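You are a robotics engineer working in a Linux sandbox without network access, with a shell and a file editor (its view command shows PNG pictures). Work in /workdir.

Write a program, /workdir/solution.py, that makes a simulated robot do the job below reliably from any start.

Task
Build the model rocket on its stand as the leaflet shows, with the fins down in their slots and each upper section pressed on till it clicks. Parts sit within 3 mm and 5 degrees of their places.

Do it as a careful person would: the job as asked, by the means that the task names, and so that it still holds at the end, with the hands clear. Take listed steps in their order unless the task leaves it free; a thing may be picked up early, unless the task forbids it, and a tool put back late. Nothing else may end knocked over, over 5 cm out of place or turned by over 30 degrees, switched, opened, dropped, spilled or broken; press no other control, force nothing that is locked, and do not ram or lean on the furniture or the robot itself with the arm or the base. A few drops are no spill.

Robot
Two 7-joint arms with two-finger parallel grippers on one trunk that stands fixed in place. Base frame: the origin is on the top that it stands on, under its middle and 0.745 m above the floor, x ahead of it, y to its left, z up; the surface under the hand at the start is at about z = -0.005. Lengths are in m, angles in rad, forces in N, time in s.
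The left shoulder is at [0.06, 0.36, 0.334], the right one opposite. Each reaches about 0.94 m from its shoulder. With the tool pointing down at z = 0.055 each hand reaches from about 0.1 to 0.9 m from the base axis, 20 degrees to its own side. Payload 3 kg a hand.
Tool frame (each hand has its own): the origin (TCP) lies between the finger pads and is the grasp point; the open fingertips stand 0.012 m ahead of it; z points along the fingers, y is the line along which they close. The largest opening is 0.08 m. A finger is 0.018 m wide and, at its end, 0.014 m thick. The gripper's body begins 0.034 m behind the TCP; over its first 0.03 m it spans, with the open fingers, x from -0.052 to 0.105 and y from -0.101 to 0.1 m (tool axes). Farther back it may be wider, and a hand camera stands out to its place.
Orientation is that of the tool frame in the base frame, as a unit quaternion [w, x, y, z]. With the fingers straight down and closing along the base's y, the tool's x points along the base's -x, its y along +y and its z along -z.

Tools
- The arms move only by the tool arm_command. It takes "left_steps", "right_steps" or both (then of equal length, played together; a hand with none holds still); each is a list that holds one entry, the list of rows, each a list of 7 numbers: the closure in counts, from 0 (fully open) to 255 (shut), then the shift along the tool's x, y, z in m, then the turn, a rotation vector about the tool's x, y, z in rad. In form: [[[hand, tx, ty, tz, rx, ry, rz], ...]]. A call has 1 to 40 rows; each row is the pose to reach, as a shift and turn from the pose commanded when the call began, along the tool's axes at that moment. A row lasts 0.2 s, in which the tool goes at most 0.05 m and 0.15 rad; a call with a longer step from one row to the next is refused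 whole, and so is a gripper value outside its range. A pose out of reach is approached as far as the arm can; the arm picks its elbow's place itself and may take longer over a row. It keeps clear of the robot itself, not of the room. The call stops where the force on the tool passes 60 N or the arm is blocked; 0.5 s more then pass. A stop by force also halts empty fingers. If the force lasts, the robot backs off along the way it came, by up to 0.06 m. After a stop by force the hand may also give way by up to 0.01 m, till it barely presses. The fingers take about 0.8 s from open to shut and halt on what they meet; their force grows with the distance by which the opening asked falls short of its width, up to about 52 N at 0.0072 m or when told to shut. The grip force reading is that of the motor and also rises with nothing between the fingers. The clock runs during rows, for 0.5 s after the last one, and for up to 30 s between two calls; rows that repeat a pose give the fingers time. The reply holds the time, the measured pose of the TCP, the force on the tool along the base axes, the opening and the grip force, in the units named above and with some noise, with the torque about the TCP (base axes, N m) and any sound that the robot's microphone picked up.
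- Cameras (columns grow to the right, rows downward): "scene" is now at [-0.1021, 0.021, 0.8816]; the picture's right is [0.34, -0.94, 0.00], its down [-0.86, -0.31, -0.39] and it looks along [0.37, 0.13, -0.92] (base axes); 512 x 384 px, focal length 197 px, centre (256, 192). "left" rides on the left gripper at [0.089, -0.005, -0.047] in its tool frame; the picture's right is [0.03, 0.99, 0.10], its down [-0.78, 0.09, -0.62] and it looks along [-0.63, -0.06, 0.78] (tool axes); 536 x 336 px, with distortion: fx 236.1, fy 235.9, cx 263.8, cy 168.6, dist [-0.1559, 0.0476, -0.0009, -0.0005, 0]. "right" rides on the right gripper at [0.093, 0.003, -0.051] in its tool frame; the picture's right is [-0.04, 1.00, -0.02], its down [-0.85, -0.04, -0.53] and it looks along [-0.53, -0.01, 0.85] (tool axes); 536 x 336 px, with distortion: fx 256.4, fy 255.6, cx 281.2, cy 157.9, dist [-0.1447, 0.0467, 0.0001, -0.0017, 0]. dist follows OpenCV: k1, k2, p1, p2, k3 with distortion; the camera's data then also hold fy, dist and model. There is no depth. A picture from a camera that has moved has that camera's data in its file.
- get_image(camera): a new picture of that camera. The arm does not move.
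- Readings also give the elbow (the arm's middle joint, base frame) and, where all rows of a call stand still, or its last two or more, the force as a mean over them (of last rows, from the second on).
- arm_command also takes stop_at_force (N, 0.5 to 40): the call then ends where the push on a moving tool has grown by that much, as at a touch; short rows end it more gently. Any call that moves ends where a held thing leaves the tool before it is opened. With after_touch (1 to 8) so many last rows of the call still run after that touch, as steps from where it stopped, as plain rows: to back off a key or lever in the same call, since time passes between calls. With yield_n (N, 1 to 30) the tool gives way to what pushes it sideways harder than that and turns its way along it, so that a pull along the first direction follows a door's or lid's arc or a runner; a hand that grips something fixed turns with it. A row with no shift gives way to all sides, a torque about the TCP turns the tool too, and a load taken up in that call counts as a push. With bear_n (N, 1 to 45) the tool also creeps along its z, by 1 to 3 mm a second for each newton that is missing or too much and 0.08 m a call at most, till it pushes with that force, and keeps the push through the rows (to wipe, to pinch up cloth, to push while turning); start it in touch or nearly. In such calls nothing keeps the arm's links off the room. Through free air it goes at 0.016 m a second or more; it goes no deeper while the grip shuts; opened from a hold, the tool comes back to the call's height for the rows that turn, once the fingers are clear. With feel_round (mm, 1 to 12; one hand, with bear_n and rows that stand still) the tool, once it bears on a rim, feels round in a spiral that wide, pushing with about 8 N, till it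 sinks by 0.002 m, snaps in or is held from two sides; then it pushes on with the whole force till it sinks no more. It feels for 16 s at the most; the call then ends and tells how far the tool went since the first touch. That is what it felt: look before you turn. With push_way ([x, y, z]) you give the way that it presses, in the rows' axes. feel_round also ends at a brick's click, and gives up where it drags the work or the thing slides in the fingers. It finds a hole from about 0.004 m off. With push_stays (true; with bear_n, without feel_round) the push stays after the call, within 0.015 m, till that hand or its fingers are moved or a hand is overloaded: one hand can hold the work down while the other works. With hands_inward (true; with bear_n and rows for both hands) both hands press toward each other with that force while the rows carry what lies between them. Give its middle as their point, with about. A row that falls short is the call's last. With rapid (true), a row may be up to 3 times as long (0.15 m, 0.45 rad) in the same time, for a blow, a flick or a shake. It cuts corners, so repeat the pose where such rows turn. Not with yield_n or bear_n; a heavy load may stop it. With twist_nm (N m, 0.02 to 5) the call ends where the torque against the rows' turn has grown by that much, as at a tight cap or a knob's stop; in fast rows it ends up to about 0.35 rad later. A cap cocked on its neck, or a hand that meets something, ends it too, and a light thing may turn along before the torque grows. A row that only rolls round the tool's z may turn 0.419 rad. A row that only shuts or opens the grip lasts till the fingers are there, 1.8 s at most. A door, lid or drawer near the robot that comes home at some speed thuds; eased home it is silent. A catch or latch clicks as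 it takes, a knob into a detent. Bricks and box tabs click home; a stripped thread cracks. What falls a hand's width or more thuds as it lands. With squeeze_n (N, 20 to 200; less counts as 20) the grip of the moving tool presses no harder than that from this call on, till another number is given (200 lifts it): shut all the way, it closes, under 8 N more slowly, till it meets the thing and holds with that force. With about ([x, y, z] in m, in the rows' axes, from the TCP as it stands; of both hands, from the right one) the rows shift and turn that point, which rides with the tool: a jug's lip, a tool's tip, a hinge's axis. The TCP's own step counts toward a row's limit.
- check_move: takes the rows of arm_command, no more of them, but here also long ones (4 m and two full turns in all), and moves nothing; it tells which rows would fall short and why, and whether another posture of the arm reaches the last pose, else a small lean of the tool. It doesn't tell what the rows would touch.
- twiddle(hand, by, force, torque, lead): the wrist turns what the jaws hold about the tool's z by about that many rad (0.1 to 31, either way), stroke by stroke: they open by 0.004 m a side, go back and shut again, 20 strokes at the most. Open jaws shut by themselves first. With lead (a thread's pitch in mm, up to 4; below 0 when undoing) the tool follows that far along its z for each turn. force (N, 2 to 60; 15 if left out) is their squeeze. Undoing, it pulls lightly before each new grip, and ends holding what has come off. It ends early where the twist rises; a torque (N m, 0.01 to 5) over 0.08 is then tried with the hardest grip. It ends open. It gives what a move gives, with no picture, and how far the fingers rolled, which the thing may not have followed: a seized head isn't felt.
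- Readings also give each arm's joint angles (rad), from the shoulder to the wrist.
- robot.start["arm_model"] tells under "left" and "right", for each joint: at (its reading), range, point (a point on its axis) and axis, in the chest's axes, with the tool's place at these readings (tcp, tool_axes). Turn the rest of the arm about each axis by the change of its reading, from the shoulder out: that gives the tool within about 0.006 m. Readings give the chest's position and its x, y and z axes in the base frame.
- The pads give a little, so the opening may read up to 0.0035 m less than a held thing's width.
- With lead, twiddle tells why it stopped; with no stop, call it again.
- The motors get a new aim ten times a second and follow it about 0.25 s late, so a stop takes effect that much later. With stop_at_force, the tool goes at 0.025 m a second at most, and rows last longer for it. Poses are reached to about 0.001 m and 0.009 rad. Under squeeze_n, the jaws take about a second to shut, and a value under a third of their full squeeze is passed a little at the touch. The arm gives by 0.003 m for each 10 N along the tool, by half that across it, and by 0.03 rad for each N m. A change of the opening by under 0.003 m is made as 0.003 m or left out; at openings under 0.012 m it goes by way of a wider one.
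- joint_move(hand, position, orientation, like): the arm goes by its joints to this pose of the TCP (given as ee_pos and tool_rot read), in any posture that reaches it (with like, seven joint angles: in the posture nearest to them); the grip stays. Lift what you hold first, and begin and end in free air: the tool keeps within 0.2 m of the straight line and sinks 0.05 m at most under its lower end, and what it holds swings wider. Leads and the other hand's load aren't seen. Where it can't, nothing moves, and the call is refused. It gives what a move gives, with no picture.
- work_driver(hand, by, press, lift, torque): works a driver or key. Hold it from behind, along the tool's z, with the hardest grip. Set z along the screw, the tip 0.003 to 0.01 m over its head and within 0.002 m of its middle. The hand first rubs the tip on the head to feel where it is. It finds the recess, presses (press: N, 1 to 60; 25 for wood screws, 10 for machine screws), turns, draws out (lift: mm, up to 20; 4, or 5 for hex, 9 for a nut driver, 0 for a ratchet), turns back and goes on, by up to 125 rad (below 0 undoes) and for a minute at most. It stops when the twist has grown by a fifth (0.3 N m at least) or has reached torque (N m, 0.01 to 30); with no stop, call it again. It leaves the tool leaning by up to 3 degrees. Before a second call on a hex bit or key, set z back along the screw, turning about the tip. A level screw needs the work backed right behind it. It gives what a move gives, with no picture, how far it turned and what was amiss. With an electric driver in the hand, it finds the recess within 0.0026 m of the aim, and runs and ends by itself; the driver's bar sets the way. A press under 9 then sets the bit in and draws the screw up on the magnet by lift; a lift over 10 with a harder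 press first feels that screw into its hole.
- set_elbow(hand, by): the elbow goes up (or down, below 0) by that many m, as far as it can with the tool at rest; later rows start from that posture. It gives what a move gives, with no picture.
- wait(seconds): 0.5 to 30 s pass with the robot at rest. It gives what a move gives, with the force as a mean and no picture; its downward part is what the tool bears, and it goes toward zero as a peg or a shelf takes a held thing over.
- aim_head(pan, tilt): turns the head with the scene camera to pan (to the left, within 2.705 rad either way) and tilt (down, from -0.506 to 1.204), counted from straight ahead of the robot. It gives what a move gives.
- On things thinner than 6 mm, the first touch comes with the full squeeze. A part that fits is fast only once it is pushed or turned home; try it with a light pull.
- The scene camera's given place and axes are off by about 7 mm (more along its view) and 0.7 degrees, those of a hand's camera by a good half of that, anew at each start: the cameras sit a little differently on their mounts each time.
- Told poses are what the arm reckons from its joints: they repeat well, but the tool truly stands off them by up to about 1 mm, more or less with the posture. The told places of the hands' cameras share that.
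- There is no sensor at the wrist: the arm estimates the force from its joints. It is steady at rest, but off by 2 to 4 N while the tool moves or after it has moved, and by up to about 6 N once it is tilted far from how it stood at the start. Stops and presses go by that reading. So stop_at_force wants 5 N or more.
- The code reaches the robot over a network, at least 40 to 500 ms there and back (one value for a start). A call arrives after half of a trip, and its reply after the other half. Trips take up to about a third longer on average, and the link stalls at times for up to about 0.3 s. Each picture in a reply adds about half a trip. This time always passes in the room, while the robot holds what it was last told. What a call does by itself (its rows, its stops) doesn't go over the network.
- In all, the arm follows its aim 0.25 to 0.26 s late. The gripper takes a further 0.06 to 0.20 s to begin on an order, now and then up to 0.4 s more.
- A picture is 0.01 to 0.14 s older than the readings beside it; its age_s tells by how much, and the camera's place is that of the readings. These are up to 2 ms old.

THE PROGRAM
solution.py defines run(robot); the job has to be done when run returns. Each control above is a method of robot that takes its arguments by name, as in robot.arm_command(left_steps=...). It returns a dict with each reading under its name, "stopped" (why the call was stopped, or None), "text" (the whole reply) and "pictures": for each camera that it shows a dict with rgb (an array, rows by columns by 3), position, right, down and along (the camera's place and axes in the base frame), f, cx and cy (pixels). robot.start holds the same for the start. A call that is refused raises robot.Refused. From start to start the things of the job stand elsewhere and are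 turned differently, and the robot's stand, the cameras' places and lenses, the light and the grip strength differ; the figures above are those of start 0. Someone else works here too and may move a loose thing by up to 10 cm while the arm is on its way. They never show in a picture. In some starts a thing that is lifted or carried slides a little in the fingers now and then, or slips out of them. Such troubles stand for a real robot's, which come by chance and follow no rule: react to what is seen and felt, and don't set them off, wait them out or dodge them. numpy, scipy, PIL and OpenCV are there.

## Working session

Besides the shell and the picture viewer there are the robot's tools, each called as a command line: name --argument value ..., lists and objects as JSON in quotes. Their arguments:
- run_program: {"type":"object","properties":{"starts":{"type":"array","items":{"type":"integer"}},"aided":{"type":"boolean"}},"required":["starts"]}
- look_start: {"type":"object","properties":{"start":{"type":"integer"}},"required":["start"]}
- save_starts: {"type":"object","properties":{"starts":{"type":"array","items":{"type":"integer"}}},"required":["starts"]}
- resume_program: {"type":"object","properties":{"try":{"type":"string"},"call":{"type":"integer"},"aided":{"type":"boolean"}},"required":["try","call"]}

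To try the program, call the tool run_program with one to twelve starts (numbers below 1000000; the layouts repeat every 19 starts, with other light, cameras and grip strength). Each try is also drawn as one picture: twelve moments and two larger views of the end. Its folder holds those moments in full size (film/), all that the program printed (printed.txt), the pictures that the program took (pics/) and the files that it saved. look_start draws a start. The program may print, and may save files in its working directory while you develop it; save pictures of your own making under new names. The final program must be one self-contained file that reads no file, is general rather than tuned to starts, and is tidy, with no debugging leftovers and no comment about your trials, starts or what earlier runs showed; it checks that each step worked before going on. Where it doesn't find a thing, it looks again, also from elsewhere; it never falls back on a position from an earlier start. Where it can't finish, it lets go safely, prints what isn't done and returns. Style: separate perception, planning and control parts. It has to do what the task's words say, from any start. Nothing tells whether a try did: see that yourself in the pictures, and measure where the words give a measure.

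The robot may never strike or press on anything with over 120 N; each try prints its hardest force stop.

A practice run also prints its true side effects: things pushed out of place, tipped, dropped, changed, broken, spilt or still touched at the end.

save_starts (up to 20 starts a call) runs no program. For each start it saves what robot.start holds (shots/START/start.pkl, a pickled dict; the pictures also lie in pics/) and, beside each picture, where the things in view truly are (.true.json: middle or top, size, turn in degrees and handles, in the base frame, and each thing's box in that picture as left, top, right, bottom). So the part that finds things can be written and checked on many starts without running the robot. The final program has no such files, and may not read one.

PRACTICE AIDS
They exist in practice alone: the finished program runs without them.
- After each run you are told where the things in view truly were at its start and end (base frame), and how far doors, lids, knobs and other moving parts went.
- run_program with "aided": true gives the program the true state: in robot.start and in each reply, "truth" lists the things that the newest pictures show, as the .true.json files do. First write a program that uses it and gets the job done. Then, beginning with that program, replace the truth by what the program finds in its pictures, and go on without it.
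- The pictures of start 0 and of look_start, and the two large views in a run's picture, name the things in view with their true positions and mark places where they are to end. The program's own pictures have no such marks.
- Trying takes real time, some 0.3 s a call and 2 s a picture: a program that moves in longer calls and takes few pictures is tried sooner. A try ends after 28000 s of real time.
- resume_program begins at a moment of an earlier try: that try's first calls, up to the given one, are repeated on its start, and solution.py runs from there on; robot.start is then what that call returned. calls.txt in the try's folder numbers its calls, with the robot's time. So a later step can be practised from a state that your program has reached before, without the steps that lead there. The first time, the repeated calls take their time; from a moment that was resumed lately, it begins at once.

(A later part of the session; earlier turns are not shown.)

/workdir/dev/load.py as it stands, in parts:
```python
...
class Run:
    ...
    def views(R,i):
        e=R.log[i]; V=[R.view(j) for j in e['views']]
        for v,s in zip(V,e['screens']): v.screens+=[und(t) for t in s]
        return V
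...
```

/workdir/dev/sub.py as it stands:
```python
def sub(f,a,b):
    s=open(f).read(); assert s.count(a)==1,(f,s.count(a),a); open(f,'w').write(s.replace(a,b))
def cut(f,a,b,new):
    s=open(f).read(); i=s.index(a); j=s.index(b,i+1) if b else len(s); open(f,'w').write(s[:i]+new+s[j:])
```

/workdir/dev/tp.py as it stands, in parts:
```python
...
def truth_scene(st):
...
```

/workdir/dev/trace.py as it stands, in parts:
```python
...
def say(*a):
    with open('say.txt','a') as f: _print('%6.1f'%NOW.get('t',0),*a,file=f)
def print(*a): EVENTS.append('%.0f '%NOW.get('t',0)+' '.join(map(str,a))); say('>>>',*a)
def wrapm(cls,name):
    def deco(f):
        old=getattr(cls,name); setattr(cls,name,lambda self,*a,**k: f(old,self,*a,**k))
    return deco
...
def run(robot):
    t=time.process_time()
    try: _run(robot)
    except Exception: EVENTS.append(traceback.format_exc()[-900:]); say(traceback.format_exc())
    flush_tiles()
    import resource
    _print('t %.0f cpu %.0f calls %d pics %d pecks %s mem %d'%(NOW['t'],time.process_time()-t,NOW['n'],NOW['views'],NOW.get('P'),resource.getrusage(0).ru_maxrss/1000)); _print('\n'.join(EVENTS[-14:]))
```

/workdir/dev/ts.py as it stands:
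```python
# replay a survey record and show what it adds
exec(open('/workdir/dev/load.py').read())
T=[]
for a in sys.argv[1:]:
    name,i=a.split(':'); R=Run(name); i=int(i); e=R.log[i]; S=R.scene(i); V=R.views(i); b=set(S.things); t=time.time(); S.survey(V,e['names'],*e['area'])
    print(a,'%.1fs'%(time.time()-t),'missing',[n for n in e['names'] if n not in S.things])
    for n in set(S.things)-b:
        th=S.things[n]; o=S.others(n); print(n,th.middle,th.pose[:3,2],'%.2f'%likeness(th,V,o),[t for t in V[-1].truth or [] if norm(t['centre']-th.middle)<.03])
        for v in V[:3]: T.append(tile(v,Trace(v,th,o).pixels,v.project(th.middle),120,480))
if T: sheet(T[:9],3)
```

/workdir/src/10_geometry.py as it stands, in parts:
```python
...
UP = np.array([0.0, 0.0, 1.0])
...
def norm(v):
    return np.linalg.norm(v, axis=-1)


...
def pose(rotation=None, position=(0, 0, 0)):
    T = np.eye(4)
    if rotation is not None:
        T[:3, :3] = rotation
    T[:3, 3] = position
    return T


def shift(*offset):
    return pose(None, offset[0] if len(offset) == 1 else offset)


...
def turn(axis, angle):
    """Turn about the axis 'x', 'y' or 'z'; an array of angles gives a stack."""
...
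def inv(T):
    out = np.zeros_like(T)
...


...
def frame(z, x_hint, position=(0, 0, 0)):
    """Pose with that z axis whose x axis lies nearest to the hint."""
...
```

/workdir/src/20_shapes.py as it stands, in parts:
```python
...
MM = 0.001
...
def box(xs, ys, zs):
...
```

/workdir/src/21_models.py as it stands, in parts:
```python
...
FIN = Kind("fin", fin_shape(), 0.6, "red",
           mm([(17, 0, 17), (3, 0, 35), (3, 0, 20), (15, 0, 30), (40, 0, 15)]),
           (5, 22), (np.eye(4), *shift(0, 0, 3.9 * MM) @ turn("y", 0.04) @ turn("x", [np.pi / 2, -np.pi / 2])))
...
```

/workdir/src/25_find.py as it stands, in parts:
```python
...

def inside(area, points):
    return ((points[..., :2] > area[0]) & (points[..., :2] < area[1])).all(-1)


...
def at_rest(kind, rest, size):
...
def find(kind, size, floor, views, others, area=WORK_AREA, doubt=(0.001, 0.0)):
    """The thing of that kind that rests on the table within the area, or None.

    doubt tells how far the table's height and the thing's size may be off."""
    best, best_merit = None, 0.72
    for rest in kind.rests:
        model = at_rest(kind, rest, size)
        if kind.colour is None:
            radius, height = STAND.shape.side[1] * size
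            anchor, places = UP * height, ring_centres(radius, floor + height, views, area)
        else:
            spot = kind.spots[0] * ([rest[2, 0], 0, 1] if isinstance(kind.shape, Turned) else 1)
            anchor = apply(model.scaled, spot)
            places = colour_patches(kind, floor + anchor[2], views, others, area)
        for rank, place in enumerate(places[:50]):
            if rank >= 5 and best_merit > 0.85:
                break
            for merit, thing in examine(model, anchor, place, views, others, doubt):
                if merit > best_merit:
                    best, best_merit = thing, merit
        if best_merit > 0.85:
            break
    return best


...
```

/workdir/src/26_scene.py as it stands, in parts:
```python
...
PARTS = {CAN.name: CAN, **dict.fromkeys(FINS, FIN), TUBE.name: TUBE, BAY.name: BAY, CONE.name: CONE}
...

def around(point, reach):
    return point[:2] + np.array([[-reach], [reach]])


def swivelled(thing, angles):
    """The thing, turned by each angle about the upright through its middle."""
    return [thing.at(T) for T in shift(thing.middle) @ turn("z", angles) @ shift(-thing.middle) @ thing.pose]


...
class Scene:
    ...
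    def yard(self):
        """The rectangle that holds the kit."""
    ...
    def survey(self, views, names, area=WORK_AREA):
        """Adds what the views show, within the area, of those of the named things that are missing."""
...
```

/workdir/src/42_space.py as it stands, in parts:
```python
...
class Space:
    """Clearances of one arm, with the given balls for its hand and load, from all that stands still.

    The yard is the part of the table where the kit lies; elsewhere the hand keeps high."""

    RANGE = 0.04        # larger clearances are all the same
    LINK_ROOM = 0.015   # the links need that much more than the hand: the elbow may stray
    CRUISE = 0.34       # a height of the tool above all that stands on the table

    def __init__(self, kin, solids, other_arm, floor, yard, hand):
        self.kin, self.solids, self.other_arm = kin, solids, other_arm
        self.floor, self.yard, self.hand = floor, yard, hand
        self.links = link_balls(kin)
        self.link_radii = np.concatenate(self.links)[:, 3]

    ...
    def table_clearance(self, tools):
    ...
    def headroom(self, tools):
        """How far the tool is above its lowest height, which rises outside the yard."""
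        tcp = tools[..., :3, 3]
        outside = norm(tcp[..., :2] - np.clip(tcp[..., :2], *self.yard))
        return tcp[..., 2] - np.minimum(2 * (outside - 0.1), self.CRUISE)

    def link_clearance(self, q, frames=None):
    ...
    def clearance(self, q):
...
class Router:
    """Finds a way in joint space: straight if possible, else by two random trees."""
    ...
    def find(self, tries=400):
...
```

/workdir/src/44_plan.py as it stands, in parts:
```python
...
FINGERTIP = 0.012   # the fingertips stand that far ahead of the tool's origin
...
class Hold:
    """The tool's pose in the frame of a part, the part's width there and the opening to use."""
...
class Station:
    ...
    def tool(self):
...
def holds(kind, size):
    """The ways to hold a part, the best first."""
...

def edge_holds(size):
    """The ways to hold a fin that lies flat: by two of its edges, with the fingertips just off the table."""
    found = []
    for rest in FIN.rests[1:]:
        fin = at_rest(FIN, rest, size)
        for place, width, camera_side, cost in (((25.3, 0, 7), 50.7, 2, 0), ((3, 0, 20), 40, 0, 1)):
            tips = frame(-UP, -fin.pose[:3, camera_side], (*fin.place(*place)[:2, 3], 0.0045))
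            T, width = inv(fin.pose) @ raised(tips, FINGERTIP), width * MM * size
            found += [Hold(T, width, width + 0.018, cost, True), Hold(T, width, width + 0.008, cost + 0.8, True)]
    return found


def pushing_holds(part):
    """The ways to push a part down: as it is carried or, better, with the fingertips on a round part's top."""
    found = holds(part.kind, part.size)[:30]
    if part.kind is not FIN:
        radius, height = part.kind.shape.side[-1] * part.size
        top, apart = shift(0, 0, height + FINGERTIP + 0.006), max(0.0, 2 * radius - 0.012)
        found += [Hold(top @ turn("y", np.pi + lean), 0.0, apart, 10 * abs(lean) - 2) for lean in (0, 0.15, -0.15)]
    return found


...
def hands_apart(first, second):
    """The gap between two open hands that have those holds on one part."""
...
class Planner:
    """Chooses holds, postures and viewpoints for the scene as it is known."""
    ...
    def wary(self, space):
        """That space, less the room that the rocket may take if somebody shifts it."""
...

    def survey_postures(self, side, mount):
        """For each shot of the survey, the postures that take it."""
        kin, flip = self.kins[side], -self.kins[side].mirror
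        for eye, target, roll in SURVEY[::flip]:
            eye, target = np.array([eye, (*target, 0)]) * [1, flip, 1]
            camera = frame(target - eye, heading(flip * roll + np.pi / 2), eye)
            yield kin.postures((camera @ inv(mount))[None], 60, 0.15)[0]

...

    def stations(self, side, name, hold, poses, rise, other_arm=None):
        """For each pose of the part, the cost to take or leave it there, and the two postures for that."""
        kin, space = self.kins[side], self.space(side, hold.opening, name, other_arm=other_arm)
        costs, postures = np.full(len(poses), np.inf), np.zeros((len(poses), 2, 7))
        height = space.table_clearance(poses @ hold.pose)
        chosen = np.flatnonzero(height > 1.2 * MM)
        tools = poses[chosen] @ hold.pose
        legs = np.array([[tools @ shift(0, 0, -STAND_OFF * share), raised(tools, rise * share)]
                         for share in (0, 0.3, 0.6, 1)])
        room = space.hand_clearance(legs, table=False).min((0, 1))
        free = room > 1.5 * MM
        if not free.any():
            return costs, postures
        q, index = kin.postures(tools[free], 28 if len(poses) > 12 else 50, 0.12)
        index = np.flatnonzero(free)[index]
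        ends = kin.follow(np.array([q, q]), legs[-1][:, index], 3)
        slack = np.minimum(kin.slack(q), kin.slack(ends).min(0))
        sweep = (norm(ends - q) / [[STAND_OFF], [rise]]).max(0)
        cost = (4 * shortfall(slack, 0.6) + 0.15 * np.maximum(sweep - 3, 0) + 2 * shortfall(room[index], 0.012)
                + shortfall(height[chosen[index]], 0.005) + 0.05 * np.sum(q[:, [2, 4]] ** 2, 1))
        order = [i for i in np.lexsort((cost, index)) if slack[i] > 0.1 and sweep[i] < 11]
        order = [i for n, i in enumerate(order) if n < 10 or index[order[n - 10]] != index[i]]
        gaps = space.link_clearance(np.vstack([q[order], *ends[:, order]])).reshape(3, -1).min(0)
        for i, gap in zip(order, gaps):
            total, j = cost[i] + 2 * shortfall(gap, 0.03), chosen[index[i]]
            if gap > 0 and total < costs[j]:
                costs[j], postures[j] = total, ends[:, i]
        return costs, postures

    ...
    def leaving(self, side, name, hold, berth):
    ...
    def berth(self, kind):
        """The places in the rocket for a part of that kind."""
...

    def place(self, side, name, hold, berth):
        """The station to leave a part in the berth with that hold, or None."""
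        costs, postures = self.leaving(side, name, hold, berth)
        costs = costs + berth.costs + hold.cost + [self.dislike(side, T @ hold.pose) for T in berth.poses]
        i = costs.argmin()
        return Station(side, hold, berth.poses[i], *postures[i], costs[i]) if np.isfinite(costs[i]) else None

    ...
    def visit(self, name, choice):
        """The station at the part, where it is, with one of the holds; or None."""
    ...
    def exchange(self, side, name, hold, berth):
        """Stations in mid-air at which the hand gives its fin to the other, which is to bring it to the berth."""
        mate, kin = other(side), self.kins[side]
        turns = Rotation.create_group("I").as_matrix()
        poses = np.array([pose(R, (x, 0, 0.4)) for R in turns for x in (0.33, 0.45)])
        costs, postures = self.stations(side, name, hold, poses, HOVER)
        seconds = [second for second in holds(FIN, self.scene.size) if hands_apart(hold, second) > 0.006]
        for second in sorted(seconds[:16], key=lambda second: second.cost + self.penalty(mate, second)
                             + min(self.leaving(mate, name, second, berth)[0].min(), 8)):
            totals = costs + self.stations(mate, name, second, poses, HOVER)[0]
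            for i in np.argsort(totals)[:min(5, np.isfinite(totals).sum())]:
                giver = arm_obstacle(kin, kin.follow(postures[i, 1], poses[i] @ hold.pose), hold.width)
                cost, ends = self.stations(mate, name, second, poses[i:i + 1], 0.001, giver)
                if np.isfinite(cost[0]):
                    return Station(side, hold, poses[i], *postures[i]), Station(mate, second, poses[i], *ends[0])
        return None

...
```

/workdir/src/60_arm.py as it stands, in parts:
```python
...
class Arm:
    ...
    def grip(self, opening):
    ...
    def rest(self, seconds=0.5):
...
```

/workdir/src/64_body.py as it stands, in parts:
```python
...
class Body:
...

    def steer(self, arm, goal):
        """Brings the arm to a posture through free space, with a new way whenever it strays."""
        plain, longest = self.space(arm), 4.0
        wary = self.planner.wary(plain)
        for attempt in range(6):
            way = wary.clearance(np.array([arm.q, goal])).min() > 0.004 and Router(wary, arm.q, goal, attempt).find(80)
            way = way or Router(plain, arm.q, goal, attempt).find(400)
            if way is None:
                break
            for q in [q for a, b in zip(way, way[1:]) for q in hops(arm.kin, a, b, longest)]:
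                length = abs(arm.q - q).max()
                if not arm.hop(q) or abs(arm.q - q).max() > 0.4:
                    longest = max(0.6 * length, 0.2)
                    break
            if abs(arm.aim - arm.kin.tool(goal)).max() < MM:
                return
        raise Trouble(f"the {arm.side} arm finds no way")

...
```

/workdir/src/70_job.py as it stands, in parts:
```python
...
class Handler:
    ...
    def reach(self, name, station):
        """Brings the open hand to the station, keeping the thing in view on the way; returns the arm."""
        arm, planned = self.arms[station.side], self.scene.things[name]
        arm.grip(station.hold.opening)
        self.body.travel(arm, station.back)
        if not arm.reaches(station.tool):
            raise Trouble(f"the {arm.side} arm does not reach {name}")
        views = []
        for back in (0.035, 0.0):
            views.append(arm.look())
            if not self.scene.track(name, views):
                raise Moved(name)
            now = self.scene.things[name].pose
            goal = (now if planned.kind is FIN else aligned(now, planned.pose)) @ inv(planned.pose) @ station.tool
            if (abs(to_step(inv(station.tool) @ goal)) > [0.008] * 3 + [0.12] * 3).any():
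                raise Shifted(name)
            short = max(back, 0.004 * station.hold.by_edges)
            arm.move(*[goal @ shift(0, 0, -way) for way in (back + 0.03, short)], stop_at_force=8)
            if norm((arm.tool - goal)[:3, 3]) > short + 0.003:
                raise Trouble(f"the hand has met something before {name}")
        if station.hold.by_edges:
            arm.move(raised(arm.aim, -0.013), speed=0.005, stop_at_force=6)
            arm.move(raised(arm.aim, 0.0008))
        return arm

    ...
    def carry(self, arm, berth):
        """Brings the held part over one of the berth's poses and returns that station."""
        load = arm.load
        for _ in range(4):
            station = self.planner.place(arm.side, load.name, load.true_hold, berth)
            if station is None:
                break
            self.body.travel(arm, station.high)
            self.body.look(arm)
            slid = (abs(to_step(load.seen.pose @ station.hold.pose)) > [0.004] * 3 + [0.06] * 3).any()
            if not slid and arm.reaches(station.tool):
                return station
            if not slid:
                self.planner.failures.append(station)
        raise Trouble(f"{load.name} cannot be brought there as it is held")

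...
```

View /workdir/v/a.png

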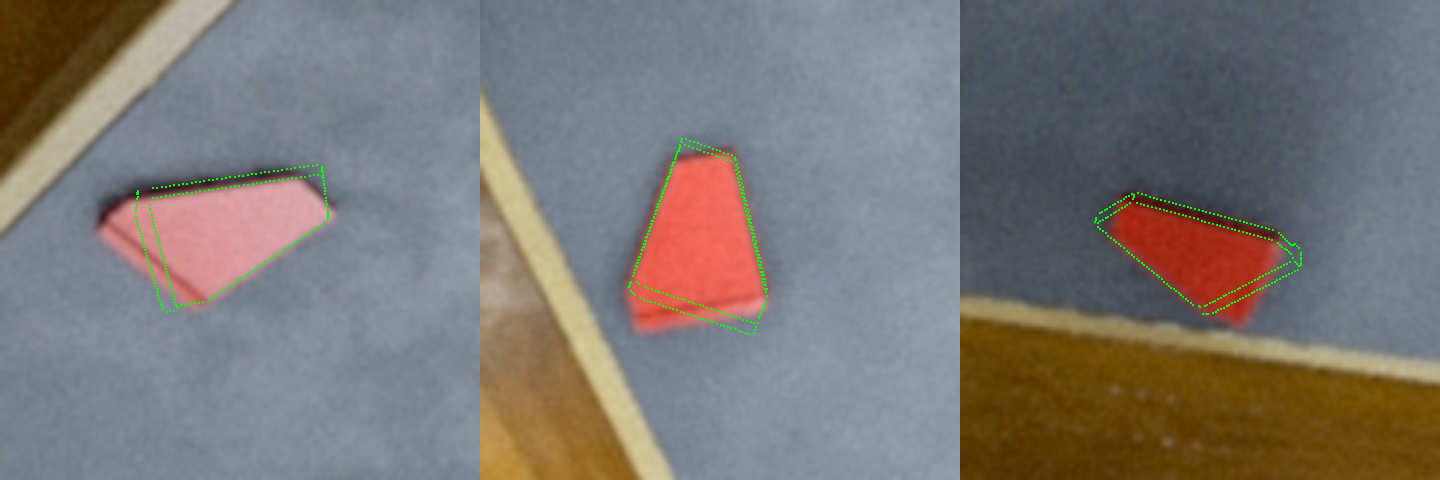

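```bash
cd /workdir && export OMP_NUM_THREADS=1 OPENBLAS_NUM_THREADS=1; python - <<'EOF'
import sys; sys.path.insert(0,'/workdir/dev')
from sub import *
sub('/workdir/src/25_find.py','''        if best_merit > 0.85:
            break
    return best''','''        if best_merit > 0.85:
            area = around(best.middle, best.reach)
    return best''')
s=open('/workdir/src/26_scene.py').read(); a=s[s.index('def around'):s.index('def swivelled')]; open('/workdir/src/26_scene.py','w').write(s.replace(a,''))
sub('/workdir/src/25_find.py','def inside(area',a+'def inside(area')
EOF
python dev/ts.py 018_start1:18; cat > /tmp/q.py <<'EOF'
__name__='x'; exec(open('/workdir/dev/tp.py').read())
R=Run('018_start1'); H=R.d['hops']
for p,h in zip(H,H[1:]):
    if 125<h[5]<140 or 185<h[5]<200 or 234<h[5]<250 or 311<h[5]<329:
        tr=KINS[h[0]].tool(np.linspace(h[1],h[2],11))[:,:3,3]; print('%.1f dt %.1f dq %.2f len %.2f'%(h[5],h[5]-p[5],abs(h[1]-h[2]).max(),norm(np.diff(tr,axis=0)).sum()),h[4],tr[0],tr[5],tr[10])
EOF
python /tmp/q.py; sed -n 155,166p runs/018_start1/calls.txt | cut -c1-250
```

```text
018_start1:18 0.8s missing []
fin 2 [ 0.096  0.687 -0.007] [-0.945  0.327 -0.   ] 1.37 [{'name': 'rocket fin', 'centre': [0.096, 0.686, -0.006], 'size': [0.053, 0.008, 0.042], 'yaw': 71.0, 'tilt': 90, 'foot_top_z': [-0.011, -0.001]}]
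130.6 dt 18.3 dq 1.07 len 0.18 True [0.251 0.798 0.138] [0.23  0.709 0.149] [0.19  0.664 0.201]
132.7 dt 2.1 dq 0.77 len 0.16 True [0.19  0.664 0.201] [0.233 0.583 0.181] [0.267 0.529 0.206]
134.3 dt 1.6 dq 0.56 len 0.06 True [0.267 0.53  0.206] [0.253 0.538 0.166] [0.256 0.542 0.146]
191.0 dt 14.3 dq 0.80 len 0.25 True [0.432 0.348 0.09 ] [0.458 0.457 0.159] [0.448 0.559 0.22 ]
192.8 dt 1.8 dq 0.74 len 0.27 True [0.447 0.559 0.219] [0.328 0.636 0.175] [0.211 0.667 0.154]
199.1 dt 6.3 dq 1.18 len 0.07 True [0.122 0.656 0.171] [0.095 0.644 0.131] [0.089 0.658 0.12 ]
237.8 dt 15.1 dq 1.16 len 0.51 True [0.467 0.38  0.091] [0.406 0.623 0.161] [0.219 0.769 0.185]
237.8 dt 0.0 dq 1.00 len 0.15 False [0.219 0.769 0.185] [0.168 0.733 0.127] [0.111 0.733 0.142]
237.8 dt 0.0 dq 0.48 len 0.13 False [0.219 0.769 0.185] [0.167 0.737 0.147] [0.122 0.712 0.13 ]
239.1 dt 1.3 dq 0.15 len 0.02 True [0.219 0.769 0.185] [0.217 0.764 0.177] [0.216 0.76  0.17 ]
240.1 dt 1.0 dq 0.15 len 0.01 True [0.216 0.761 0.17 ] [0.214 0.757 0.165] [0.214 0.755 0.162]
241.1 dt 1.0 dq 0.13 len 0.00 True [0.213 0.755 0.162] [0.214 0.754 0.16 ] [0.216 0.754 0.159]
242.1 dt 1.0 dq 0.17 len 0.01 True [0.215 0.754 0.158] [0.218 0.755 0.159] [0.222 0.756 0.162]
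243.2 dt 1.1 dq 0.18 len 0.06 True [0.223 0.756 0.162] [0.229 0.729 0.154] [0.233 0.703 0.148]
244.3 dt 1.1 dq 0.17 len 0.05 True [0.233 0.704 0.148] [0.236 0.679 0.145] [0.24  0.657 0.144]
245.4 dt 1.1 dq 0.17 len 0.04 True [0.24  0.656 0.144] [0.243 0.635 0.144] [0.246 0.615 0.146]
246.4 dt 1.0 dq 0.16 len 0.04 True [0.247 0.615 0.147] [0.25  0.596 0.149] [0.254 0.578 0.153]
315.2 dt 15.4 dq 0.84 len 0.10 True [0.398 0.317 0.091] [0.34  0.315 0.077] [0.313 0.316 0.106]
317.3 dt 2.1 dq 0.79 len 0.09 True [0.312 0.317 0.107] [0.276 0.314 0.127] [0.26  0.285 0.158]
320.1 dt 2.8 dq 0.87 len 0.48 True [0.259 0.284 0.158] [0.298 0.514 0.162] [0.195 0.727 0.219]
325.2 dt 5.1 dq 1.94 len 0.30 True [0.195 0.726 0.219] [0.051 0.587 0.19 ] [0.103 0.631 0.196]
327.4 dt 2.2 dq 0.84 len 0.22 True [0.103 0.631 0.197] [0.21  0.594 0.174] [0.288 0.522 0.154]
155 186.1 s arm_command
156 187.3 s arm_command
157 188.4 s wait
158 188.5 s get_image
159 191.0 s joint_move
160 192.8 s joint_move
161 195.6 s joint_move
162 196.7 s wait
163 199.1 s joint_move
164 201.5 s joint_move
165 202.6 s wait
166 202.7 s get_image
```

View /workdir/runs/018_start1/film.png

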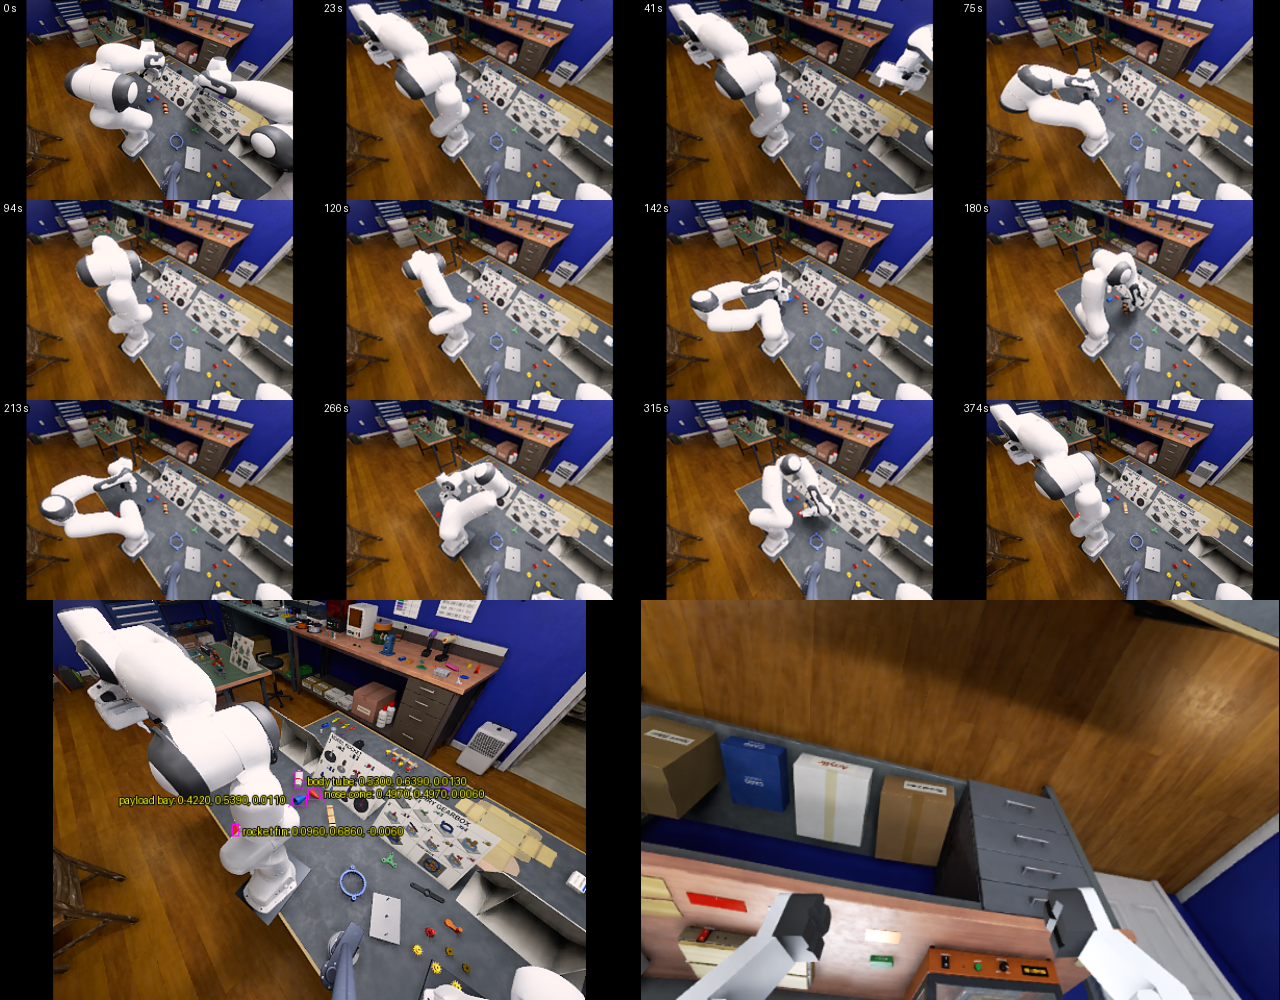

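```bash
cd /workdir && for r in 016_start3 017_start1 017_start2 018_start6 018_start11; do echo == $r; grep -v '^$' runs/$r/printed.txt | grep -B2 -E 'SLID|left the tool' | cut -c1-170 | grep -v '^--'; done | head -90; grep -A22 -m1 'turn_can' runs/018_start13/printed.txt | cut -c1-200
```

```text
== 016_start3
== 017_start1
 191.1 >>> Looking again: fin can is not where it was.
 200.2 in_hand 21 fin  [-0.3, -0.0, 0.1] [0.0, -0.0, 0.0] clar 1.18 w 0.0031
 205.7 in_hand 22 fin SLID [-10.8, -0.1, -5.5] [-0.0, -15.3, 0.0] clar 1.43 w 0.0031
 283.1 track 36 fin 3 True [-0.9, 3.2, -1.1] [-0.2, 0.4, -0.3] like 1.41
 288.9 track 37 fin 3 True [0.6, -1.2, -1.6] [-0.2, 0.3, -0.1] like 1.43
 298.2 in_hand 38 fin SLID [-4.8, -0.0, 5.6] [-0.0, -1.9, -0.1] clar 1.56 w 0.0029
 317.0 in_hand 42 fin  [-0.4, 0.0, 0.0] [-0.0, -0.1, -0.1] clar 1.42 w 0.0029
 322.3 in_hand 43 fin  [0.1, 0.0, -0.1] [-0.0, 0.0, 0.0] clar 1.17 w 0.0029
 328.5 in_hand 44 fin SLID [-4.6, 0.1, -1.2] [-0.0, -6.5, 0.0] clar 1.51 w 0.0029
 402.6 track 57 fin 3 True [-2.1, 4.7, -0.6] [-0.1, 0.3, 0.1] like 1.46
 409.8 track 58 fin 3 True [0.7, -1.3, -1.9] [-0.1, 0.2, -0.0] like 1.45
 421.2 in_hand 59 fin SLID [-2.0, -0.1, 4.5] [-0.0, 0.6, -0.0] clar 1.56 w 0.0031
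 471.5 in_hand 63 fin  [-0.3, 0.1, 0.0] [-0.0, -0.1, -0.0] clar 1.29 w 0.0031
 479.1 in_hand 64 fin  [0.2, -0.0, 0.2] [0.0, -0.0, -0.0] clar 1.11 w 0.0031
 483.5 in_hand 65 fin SLID [-5.0, 0.1, -1.7] [-0.0, -6.3, 0.0] clar 1.37 w 0.0031
 483.5 track 66 stand True [0.1, -0.0, -0.1] [0.0, 0.0, 0.0] like 1.01
 492.9 in_hand 67 fin SLID [5.1, -0.1, 2.4] [-0.0, 7.2, -0.0] clar 1.47 w 0.0031
 514.2 in_hand 71 fin  [-0.3, 0.0, 0.0] [-0.0, -0.1, 0.0] clar 1.33 w 0.0031
 522.0 in_hand 72 fin  [0.4, 0.0, 0.4] [0.0, -0.0, -0.0] clar 1.00 w 0.0031
 526.4 in_hand 73 fin SLID [-5.5, 0.2, -0.8] [-0.0, -5.9, 0.0] clar 1.37 w 0.0031
 526.4 track 74 stand True [-0.0, -0.1, 0.1] [0.0, 0.0, 0.0] like 1.01
 535.8 in_hand 75 fin SLID [4.1, -0.1, 1.3] [0.0, 5.0, -0.0] clar 1.49 w 0.0031
 852.6 in_hand 128 fin  [0.1, 0.1, 0.4] [-0.0, -0.1, 0.0] clar 1.26 w 0.0034
 867.2 in_hand 129 fin  [0.3, -0.1, 0.4] [-0.0, -0.0, -0.0] clar 1.23 w 0.0034
 908.6 in_hand 130 fin SLID [-4.7, 0.2, 0.9] [-0.1, -4.3, 0.1] clar 1.38 w 0.0034
 908.6 track 131 stand True [-0.1, -0.1, -0.1] [-0.0, 0.0, -0.0] like 1.00
 918.2 in_hand 132 fin SLID [3.4, -0.1, 2.2] [0.0, 5.2, -0.0] clar 1.45 w 0.0034
 955.8 in_hand 138 fin  [-0.3, 0.1, -0.1] [-0.0, -0.0, -0.0] clar 1.31 w 0.0034
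 955.8 track 139 stand True [0.0, 0.1, -0.0] [-0.0, -0.0, -0.0] like 1.01
 959.4    reply 624 ['heard: thud', 'stopped (left hand): the held thing left the tool; the commanded pose is now the measured one']
1109.2    why it found no way there; nothing moved
1109.2    REFUSED hop left [-0.037  0.035  1.22  -2.752 -0.208  2.03   0.594] [-0.453  0.482  1.539 -2.756 -0.636  1.808 -0.134]
1114.9    reply 722 ['heard: thud', 'stopped (left hand): the held thing left the tool; the commanded pose is now the measured one']
== 017_start2
 230.0 track 24 fin 3 True [-1.0, -0.6, -1.1] [0.2, 0.1, -0.1] like 1.43
 238.9 in_hand 25 fin  [0.3, -0.0, 0.5] [-0.0, -0.0, -0.1] clar 1.38 w 0.0038
 244.8 in_hand 26 fin SLID [5.7, -0.1, 7.3] [0.0, 11.4, -0.0] clar 1.46 w 0.0038
 253.3    REFUSED hop left [ 0.443  0.922 -1.562 -2.669  0.908  1.206 -1.124] [ 0.968  1.293 -1.857 -2.646  0.981  1.482  1.776]
 264.0 in_hand 30 fin  [-0.1, -0.1, -0.1] [0.0, -0.0, -0.0] clar 1.40 w 0.0038
 267.5 in_hand 31 fin SLID [-0.7, 0.1, 2.8] [-0.0, 2.3, -0.0] clar 1.39 w 0.0038
 404.2 in_hand 49 fin  [0.1, -0.0, -0.0] [-0.0, -0.0, -0.0] clar 1.47 w 0.0038
 404.2 track 50 fin can True [0.0, -0.1, 0.1] [-0.2, 0.1, -0.1] like 0.84
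 474.7 in_hand 51 fin SLID [6.8, -0.0, -6.7] [0.0, 11.5, -0.0] clar 1.22 w 0.0038
 596.5    why it found no way there; nothing moved
 596.5    REFUSED hop right [-0.504  0.084  0.188 -2.803 -2.283  3.358  2.097] [ 0.078  0.144  0.281 -2.671 -1.641  3.042  1.244]
 618.0 in_hand 60 fin SLID [1.5, -0.1, -3.2] [0.0, 0.1, -0.0] clar 1.47 w 0.0038
 759.0 in_hand 79 payload bay  [-1.2, -0.0, -0.0] [0.0, -0.9, -0.1] clar 1.44 w 0.0393
 768.6 in_hand 80 payload bay  [-1.0, -0.1, -0.2] [0.0, -0.9, -0.1] clar 1.16 w 0.0393
 776.9 in_hand 81 payload bay SLID [0.4, -0.0, 0.1] [0.0, 3.5, 0.0] clar 1.09 w 0.0393
 776.9 track 82 body tube True [0.1, 0.2, 0.5] [0.0, -0.0, 0.0] like 1.49
 784.6 in_hand 83 payload bay SLID [-2.7, 0.0, -0.9] [-0.0, -11.6, 0.0] clar 1.15 w 0.0393
== 018_start6
 376.5 track 47 body tube True [-1.5, 0.6, 1.7] [0.0, 0.0, -0.2] clar 1.55 pts [370]
 380.4 track 48 body tube True [0.0, 0.1, 0.1] [-0.1, -0.0, -0.0] clar 1.57 pts [370, 307]
 389.6 in_hand 49 body tube SLID [-5.6, -0.2, 7.9] [0.1, 2.4, -0.1] clar 1.65 w 0.0395
 406.1 in_hand 50 body tube SLID [-0.7, 0.1, -1.3] [0.0, -0.7, -0.1] clar 1.56 w 0.0395
== 018_start11
1077.6 track 160 stand True [-0.1, 0.3, 0.1] [0.1, -0.1, 0.0] clar 1.14 pts [330]
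1077.6   peck [0.5, -0.9, 1.4] seen [0.5, -1.1, 1.2] miss [-0.1, 0.3, 0.0]
1087.1 in_hand 161 fin SLID [-3.0, -0.1, -0.3] [-0.1, -1.3, -0.0] clar 1.53 w 0.004
1259.1 === STEP call 752 fin
1259.1 --- put_down call 752
1267.1 in_hand 181 fin SLID [-2.6, 0.0, 0.5] [-0.1, -3.1, 0.0] clar 1.54 w 0.004
 267.6 --- turn_can call 192
 267.6 --- reach call 192 stand left lean -17 hold 0.3 cost 1.3 
 274.0    check left hand would fall short: row 1 (row 1: the arm would meet the robot's body; short by 0.008 m and 0.0 rad; no clear posture reaches the last pose from here; it does with the tool tur
 274.0 >>> Trying again: the left arm does not reach stand.
 274.0 === STEP call 195 fin
 274.0 --- turn_can call 195
 274.0 --- reach call 195 stand left lean 34 hold 0.6 cost 4.5 
 282.8 track 33 stand True [0.7, 0.4, 1.1] [-0.0, -0.1, -0.3] clar 1.32 pts [398]
 287.7 track 34 stand True [-0.0, -0.2, -0.3] [-0.0, 0.1, 0.0] clar 1.29 pts [397, 402]
 304.3 track 35 stand True [-0.9, 0.2, -0.1] [-0.2, -0.3, 0.5] clar 1.25 pts [399]
 304.3 === STEP call 214 fin
 304.3 --- turn_can call 214
 304.3 --- reach call 214 stand left lean 34 hold 0.6 cost 1.0 
 312.4 track 36 stand True [0.3, 0.2, 0.1] [0.0, 0.0, 0.0] clar 1.31 pts [403]
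 317.5 track 37 stand True [-0.1, -0.1, 0.0] [-0.0, -0.0, 0.0] clar 1.29 pts [407, 423]
 332.1 track 38 stand True [2.3, 1.0, 0.1] [-0.1, 0.2, 3.4] clar 1.21 pts [402]
 332.1 === STEP call 231 fin
 332.1 --- reach call 231 fin 3 left lean 8 hold 0.0 cost 2.2 
 338.5 track 39 fin 3 True [0.1, -0.8, 0.9] [-0.0, 0.0, 0.1] clar 1.25 pts [185]
 342.1 track 40 fin 3 True [-0.3, 0.0, 0.9] [0.0, -0.0, 0.0] clar 1.30 pts [184, 179]
 352.2 in_hand 41 fin  [0.0, 0.1, -0.3] [-0.3, 0.0, -0.0] clar 1.48 w 0.0034
 366.2 in_hand 42 fin  [-0.0, 0.1, -0.2] [-0.3, -0.1, -0.0] clar 1.55 w 0.0034
 369.5 in_hand 43 fin  [0.0, 0.1, -0.2] [-0.3, -0.0, -0.0] clar 1.54 w 0.0034
```

```bash
cd /workdir && export OMP_NUM_THREADS=1 OPENBLAS_NUM_THREADS=1; python - <<'EOF'
import sys; sys.path.insert(0,'/workdir/dev')
from sub import *
f='/workdir/src/42_space.py'
sub(f,'''    The yard is the part of the table where the kit lies; elsewhere the hand keeps high."""''','''    The yard is the part of the table where the kit lies; elsewhere the hand keeps high.
    The tool also keeps behind the planes of the fence."""''')
sub(f,'''        self.floor, self.yard, self.hand = floor, yard, hand
''','''        self.floor, self.yard, self.hand, self.fence = floor, yard, hand, np.zeros((0, 4))
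''')
sub(f,'''        """How far the tool is above its lowest height, which rises outside the yard."""
        tcp = tools[..., :3, 3]
        outside = norm(tcp[..., :2] - np.clip(tcp[..., :2], *self.yard))
        return tcp[..., 2] - np.minimum(2 * (outside - 0.1), self.CRUISE)
''','''        """How far the tool is within the fence and above its lowest height, which rises outside the yard."""
        tcp = tools[..., :3, 3]
        outside = norm(tcp[..., :2] - np.clip(tcp[..., :2], *self.yard))
        within = -(tools[..., 3] @ self.fence.T).max(-1, initial=-1)
        return np.minimum(within, tcp[..., 2] - np.minimum(2 * (outside - 0.1), self.CRUISE))
''')
f='/workdir/src/44_plan.py'
sub(f,'''    def survey_postures(''','''    def fenced(self, space, ends):
        """That space for a load on its way between two postures: low, and over what is known to be table."""
        scene, space, tcps = self.scene, copy.copy(space), space.kin.tool(ends)[:, :3, 3]
        ground = np.vstack([tcps] + [thing.middle for thing in [*scene.things.values(), *scene.leaflets]]) * [1, 1, 0]
        posts = np.vstack(box((-0.05, 0.05), (-0.05, 0.05), (-1, tcps[:, 2].max() + 0.12)))
        space.fence = ConvexHull((ground[:, None] + posts).reshape(-1, 3)).equations
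        return space

    def survey_postures(''')
sub(f,'def stations(self, side, name, hold, poses, rise, other_arm=None):','def stations(self, side, name, hold, poses, rise, other_arm=None, near=None):')
sub(f,'''        order = [i for i in np.lexsort''','''        cost += 0 if near is None else 0.4 * norm(q - near)
        order = [i for i in np.lexsort''')
sub(f,'''    def place(self, side, name, hold, berth):
        """The station to leave a part in the berth with that hold, or None."""
        costs, postures = self.leaving(side, name, hold, berth)''','''    def place(self, side, name, hold, berth, near=None):
        """The station to leave a part in the berth with that hold, if possible near that posture; or None."""
        costs, postures = self.stations(side, name, hold, berth.poses, berth.rise, near=near)''')
sub('/workdir/src/70_job.py','self.planner.place(arm.side, load.name, load.true_hold, berth)','self.planner.place(arm.side, load.name, load.true_hold, berth, arm.q)')
f='/workdir/src/64_body.py'
cut(f,'    def steer(','            for q in [q for a, b','''    def route(self, arm, goal, seed):
        """A way to the posture through the most cautious space that has one, or None."""
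        plain, ends = self.space(arm), np.array([arm.q, goal])
        spaces = [self.planner.wary(plain)]
        if arm.load:
            spaces = [self.planner.fenced(space, ends) for space in spaces + [plain]]
        ways = (Router(space, *ends, seed).find(100) for space in spaces if space.clearance(ends).min() > 0.004)
        return next(filter(None, ways), None) or Router(plain, *ends, seed).find(400)

    def steer(self, arm, goal):
        """Brings the arm to a posture through free space, with a new way whenever it strays."""
        longest = 4.0
        for attempt in range(6):
            way = self.route(arm, goal, attempt)
            if way is None:
                break
''')
sub('/workdir/src/70_job.py','short = max(back, 0.004 * station.hold.by_edges)','short = max(back, 0.002 * station.hold.by_edges)')
EOF
cat > dev/drop.py <<'EOF'
# development only: lets parts fall on their way, to practise picking them up
RNG=np.random.default_rng(int(time.time())); TODO=set(PARTS)
@wrapm(Body,'travel')
def _(old,self,arm,goal):
    NOW['goal']=goal; return old(self,arm,goal)
@wrapm(Arm,'hop')
def _(old,self,q):
    if self.load and self.load.name in TODO and (RNG.random()<.5 or abs(q-NOW['goal']).max()<1e-6):
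        TODO.discard(self.load.name); old(self,self.q+(q-self.q)*RNG.uniform(.1,1)); load,self.load=self.load,None
        say('   DROP',load.name,(self.tool@load.seen.pose)[:3,3]); EVENTS.append('%.0f DROP %s at %s'%(NOW['t'],load.name,self.tool[:3,3]))
        self.grip(.075); self.rest(1); self.load=load; self.grip(0.0)
    return old(self,q)
EOF
sed -i 's/EVENTS\[-14:\]/EVENTS[-30:]/' dev/trace.py; dev/build.sh dev/trace.py dev/drop.py
cat > /tmp/q.py <<'EOF'
__name__='x'; exec(open('/workdir/dev/tp.py').read())
R=Run('018_start1'); S=R.scene(18); e=R.log[18]; S.survey(R.views(18),e['names'],*e['area']); P=Planner(S,KINS); t=time.time()
s=P.visit('fin 2',edge_holds(S.size)); print(s.side,s.cost,s.hold.cost,time.time()-t)
for h in edge_holds(S.size)[::2]:
    t=time.time(); x=P.exchange(s.side,'fin 2',h,P.berth(FIN)); print(h.cost,time.time()-t,x and (x[1].hold.cost,np.degrees(np.arctan2(-x[1].hold.pose[0,2],-x[1].hold.pose[2,2])),x[1].hold.opening,hands_apart(h,x[1].hold),x[0].tool[:3,2],x[1].tool[:3,2],x[0].part[:3,3]), x and P.place(x[1].side,'fin 2',x[1].hold,P.berth(FIN)) is not None)
EOF
python /tmp/q.py
```

```text
left 2.3317885312186344 0 0.040513038635253906
0 0.23012828826904297 None None
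1 0.355471134185791 (1.2714285714285714, np.float64(28.000000000000007), np.float64(0.02628450868310828), np.float64(0.010119341699978152), array([-0.796, -0.532, -0.289]), array([ 0.296,  0.107, -0.949]), array([0.33, 0.  , 0.4 ])) False
0 0.1924443244934082 None None
1 0.35167551040649414 (1.2714285714285714, np.float64(28.000000000000007), np.float64(0.02628450868310828), np.float64(0.010119341699978152), array([-0.329, -0.821, -0.467]), array([-0.48 ,  0.587, -0.653]), array([0.45, 0.  , 0.4 ])) False
```

```bash
cd /workdir && export OMP_NUM_THREADS=1 OPENBLAS_NUM_THREADS=1; python - <<'EOF'
import sys; sys.path.insert(0,'/workdir/dev')
from sub import *
f='/workdir/src/44_plan.py'
cut(f,'def edge_holds','def pushing_holds','''@functools.lru_cache(maxsize=2)
def edge_holds(size):
    """The ways to hold a fin that lies flat, by two of its edges, that leave its faces to the other hand."""
    found = []
    for rest, (place, width, across, rank), side, lean in itertools.product(
            FIN.rests[1:], (((5, 0, 20), 40, 0, 0), ((25.3, 0, 8), 50.7, 2, 1)), (1, -1), (0, .3, -.3, .6, -.6)):
        fin = at_rest(FIN, rest, size)
        lowest = frame(-UP, side * fin.pose[:3, across], (*fin.place(*place)[:2, 3], 0.0045))
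        T = inv(fin.pose) @ lowest @ turn("y", lean) @ shift(0.008 * np.sign(lean), 0, -FINGERTIP)
        width, cost = width * MM * size, rank + 2 * abs(lean)
        found += [Hold(T, width, width + 0.018, cost, True), Hold(T, width, width + 0.008, cost + 0.8, True)]
    return [hold for hold in found if second_holds(hold, size)]


def second_holds(first, size):
    """The holds on a fin that keep clear of the hand that has the first one."""
    return [second for second in holds(FIN, size)[:40] if hands_apart(first, second) > 0.008]


''')
sub(f,'''        seconds = [second for second in holds(FIN, self.scene.size) if hands_apart(hold, second) > 0.006]
''','''        seconds = second_holds(hold, self.scene.size)
''')
EOF
cat > /tmp/q.py <<'EOF'
__name__='x'; exec(open('/workdir/dev/tp.py').read())
t=time.time(); H=edge_holds(1.0); print(len(H),time.time()-t); fin=at_rest(FIN,FIN.rests[1],1.0)
S=truth_scene(4); P=Planner(S,KINS); sp=P.space('left',.05); sp.floor=0
for h in H[:len(H)//2]:
    T=fin.pose@h.pose; sec=second_holds(h,1.0)
    print('w %.0f o %.0f cost %.1f'%(h.width*1e3,h.opening*1e3,h.cost),h.pose[:3,0].round(2),h.pose[:3,2].round(2),'table %.1f'%(sp.table_clearance(T[None])[0]*1e3),[(round(np.degrees(np.arctan2(-s.pose[0,2],-s.pose[2,2]))),round(s.cost,1),round(hands_apart(h,s)*1e3)) for s in sec][:6],round(max(hands_apart(h,s) for s in sec)*1e3))
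EOF
python /tmp/q.py | sed 's/np.float64//g'
```

```text
40 1.480569839477539
w 40 o 58 cost 0.0 [1.   0.04 0.  ] [ 0.04 -1.   -0.  ] table 4.0 [(38, 2.4, 8)] 8
w 40 o 48 cost 0.8 [1.   0.04 0.  ] [ 0.04 -1.   -0.  ] table 4.0 [(38, 2.4, 8)] 8
w 40 o 58 cost 0.6 [0.94 0.33 0.  ] [ 0.33 -0.94 -0.  ] table 4.1 [(28, 0.6, 9), (28, 1.3, 9), (28, 1.4, 9), (28, 2.1, 9), (38, 2.4, 8)] 9
w 40 o 48 cost 1.4 [0.94 0.33 0.  ] [ 0.33 -0.94 -0.  ] table 4.1 [(18, 1.0, 8), (28, 1.3, 9), (18, 1.8, 8), (28, 2.1, 9), (38, 2.4, 8)] 9
w 40 o 58 cost 1.2 [0.8 0.6 0. ] [ 0.6 -0.8 -0. ] table 4.0 [(28, 0.6, 12), (18, 1.0, 8), (28, 1.3, 11), (28, 1.4, 9), (18, 1.8, 8), (28, 2.1, 11)] 13
w 40 o 48 cost 2.0 [0.8 0.6 0. ] [ 0.6 -0.8 -0. ] table 4.0 [(28, 0.6, 9), (18, 1.0, 11), (28, 1.3, 11), (18, 1.8, 11), (28, 2.1, 11), (38, 2.4, 10)] 11
w 40 o 58 cost 0.0 [-1.   -0.04 -0.  ] [ 0.04 -1.   -0.  ] table 4.0 [(38, 2.4, 8)] 8
w 40 o 48 cost 0.8 [-1.   -0.04 -0.  ] [ 0.04 -1.   -0.  ] table 4.0 [(38, 2.4, 8)] 8
w 40 o 58 cost 0.6 [-0.94 -0.33 -0.  ] [ 0.33 -0.94 -0.  ] table 4.1 [(28, 0.6, 9), (28, 1.3, 13), (28, 1.4, 9), (28, 2.1, 13), (38, 2.4, 13), (48, 2.6, 15)] 15
w 40 o 48 cost 1.4 [-0.94 -0.33 -0.  ] [ 0.33 -0.94 -0.  ] table 4.1 [(18, 1.0, 8), (28, 1.3, 14), (18, 1.8, 8), (28, 2.1, 13), (38, 2.4, 10), (48, 2.6, 11)] 14
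w 40 o 58 cost 1.2 [-0.8 -0.6 -0. ] [ 0.6 -0.8 -0. ] table -8.9 [(28, 0.6, 12), (18, 1.0, 8), (28, 1.3, 11), (28, 1.4, 9), (18, 1.8, 8), (28, 2.1, 11)] 14
w 40 o 48 cost 2.0 [-0.8 -0.6 -0. ] [ 0.6 -0.8 -0. ] table -8.9 [(28, 0.6, 9), (18, 1.0, 11), (28, 1.3, 11), (18, 1.8, 11), (28, 2.1, 11), (38, 2.4, 10)] 11
w 51 o 69 cost 1.0 [ 0. -0.  1.] [ 0.04 -1.   -0.  ] table 4.0 [(48, 2.6, 8)] 8
w 51 o 59 cost 1.8 [ 0. -0.  1.] [ 0.04 -1.   -0.  ] table 4.0 [(48, 2.6, 8)] 8
w 51 o 69 cost 2.2 [-0.02  0.56  0.83] [ 0.03 -0.82  0.56] table 4.0 [(48, 2.6, 10)] 10
w 51 o 59 cost 3.0 [-0.02  0.56  0.83] [ 0.03 -0.82  0.56] table 4.0 [(-62, 2.0, 8), (48, 2.6, 10)] 10
w 51 o 69 cost 1.6 [ 0.01 -0.3  -0.96] [ 0.04 -0.95  0.3 ] table 4.1 [(8, 0.0, 11), (-2, 0.3, 11), (18, 0.3, 11), (-12, 0.6, 9), (28, 0.6, 11), (8, 0.8, 11)] 11
w 51 o 59 cost 2.4 [ 0.01 -0.3  -0.96] [ 0.04 -0.95  0.3 ] table 4.1 [(8, 0.0, 11), (-2, 0.3, 11), (18, 0.3, 11), (-12, 0.6, 9), (28, 0.6, 11), (8, 0.8, 11)] 11
w 51 o 69 cost 2.2 [ 0.02 -0.56 -0.83] [ 0.03 -0.82  0.56] table -8.9 [(8, 0.0, 23), (-2, 0.3, 25), (18, 0.3, 23), (-12, 0.6, 24), (28, 0.6, 22), (8, 0.7, 20)] 25
w 51 o 59 cost 3.0 [ 0.02 -0.56 -0.83] [ 0.03 -0.82  0.56] table -8.9 [(8, 0.0, 19), (-2, 0.3, 20), (18, 0.3, 18), (-12, 0.6, 19), (28, 0.6, 17), (8, 0.7, 15)] 20
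```

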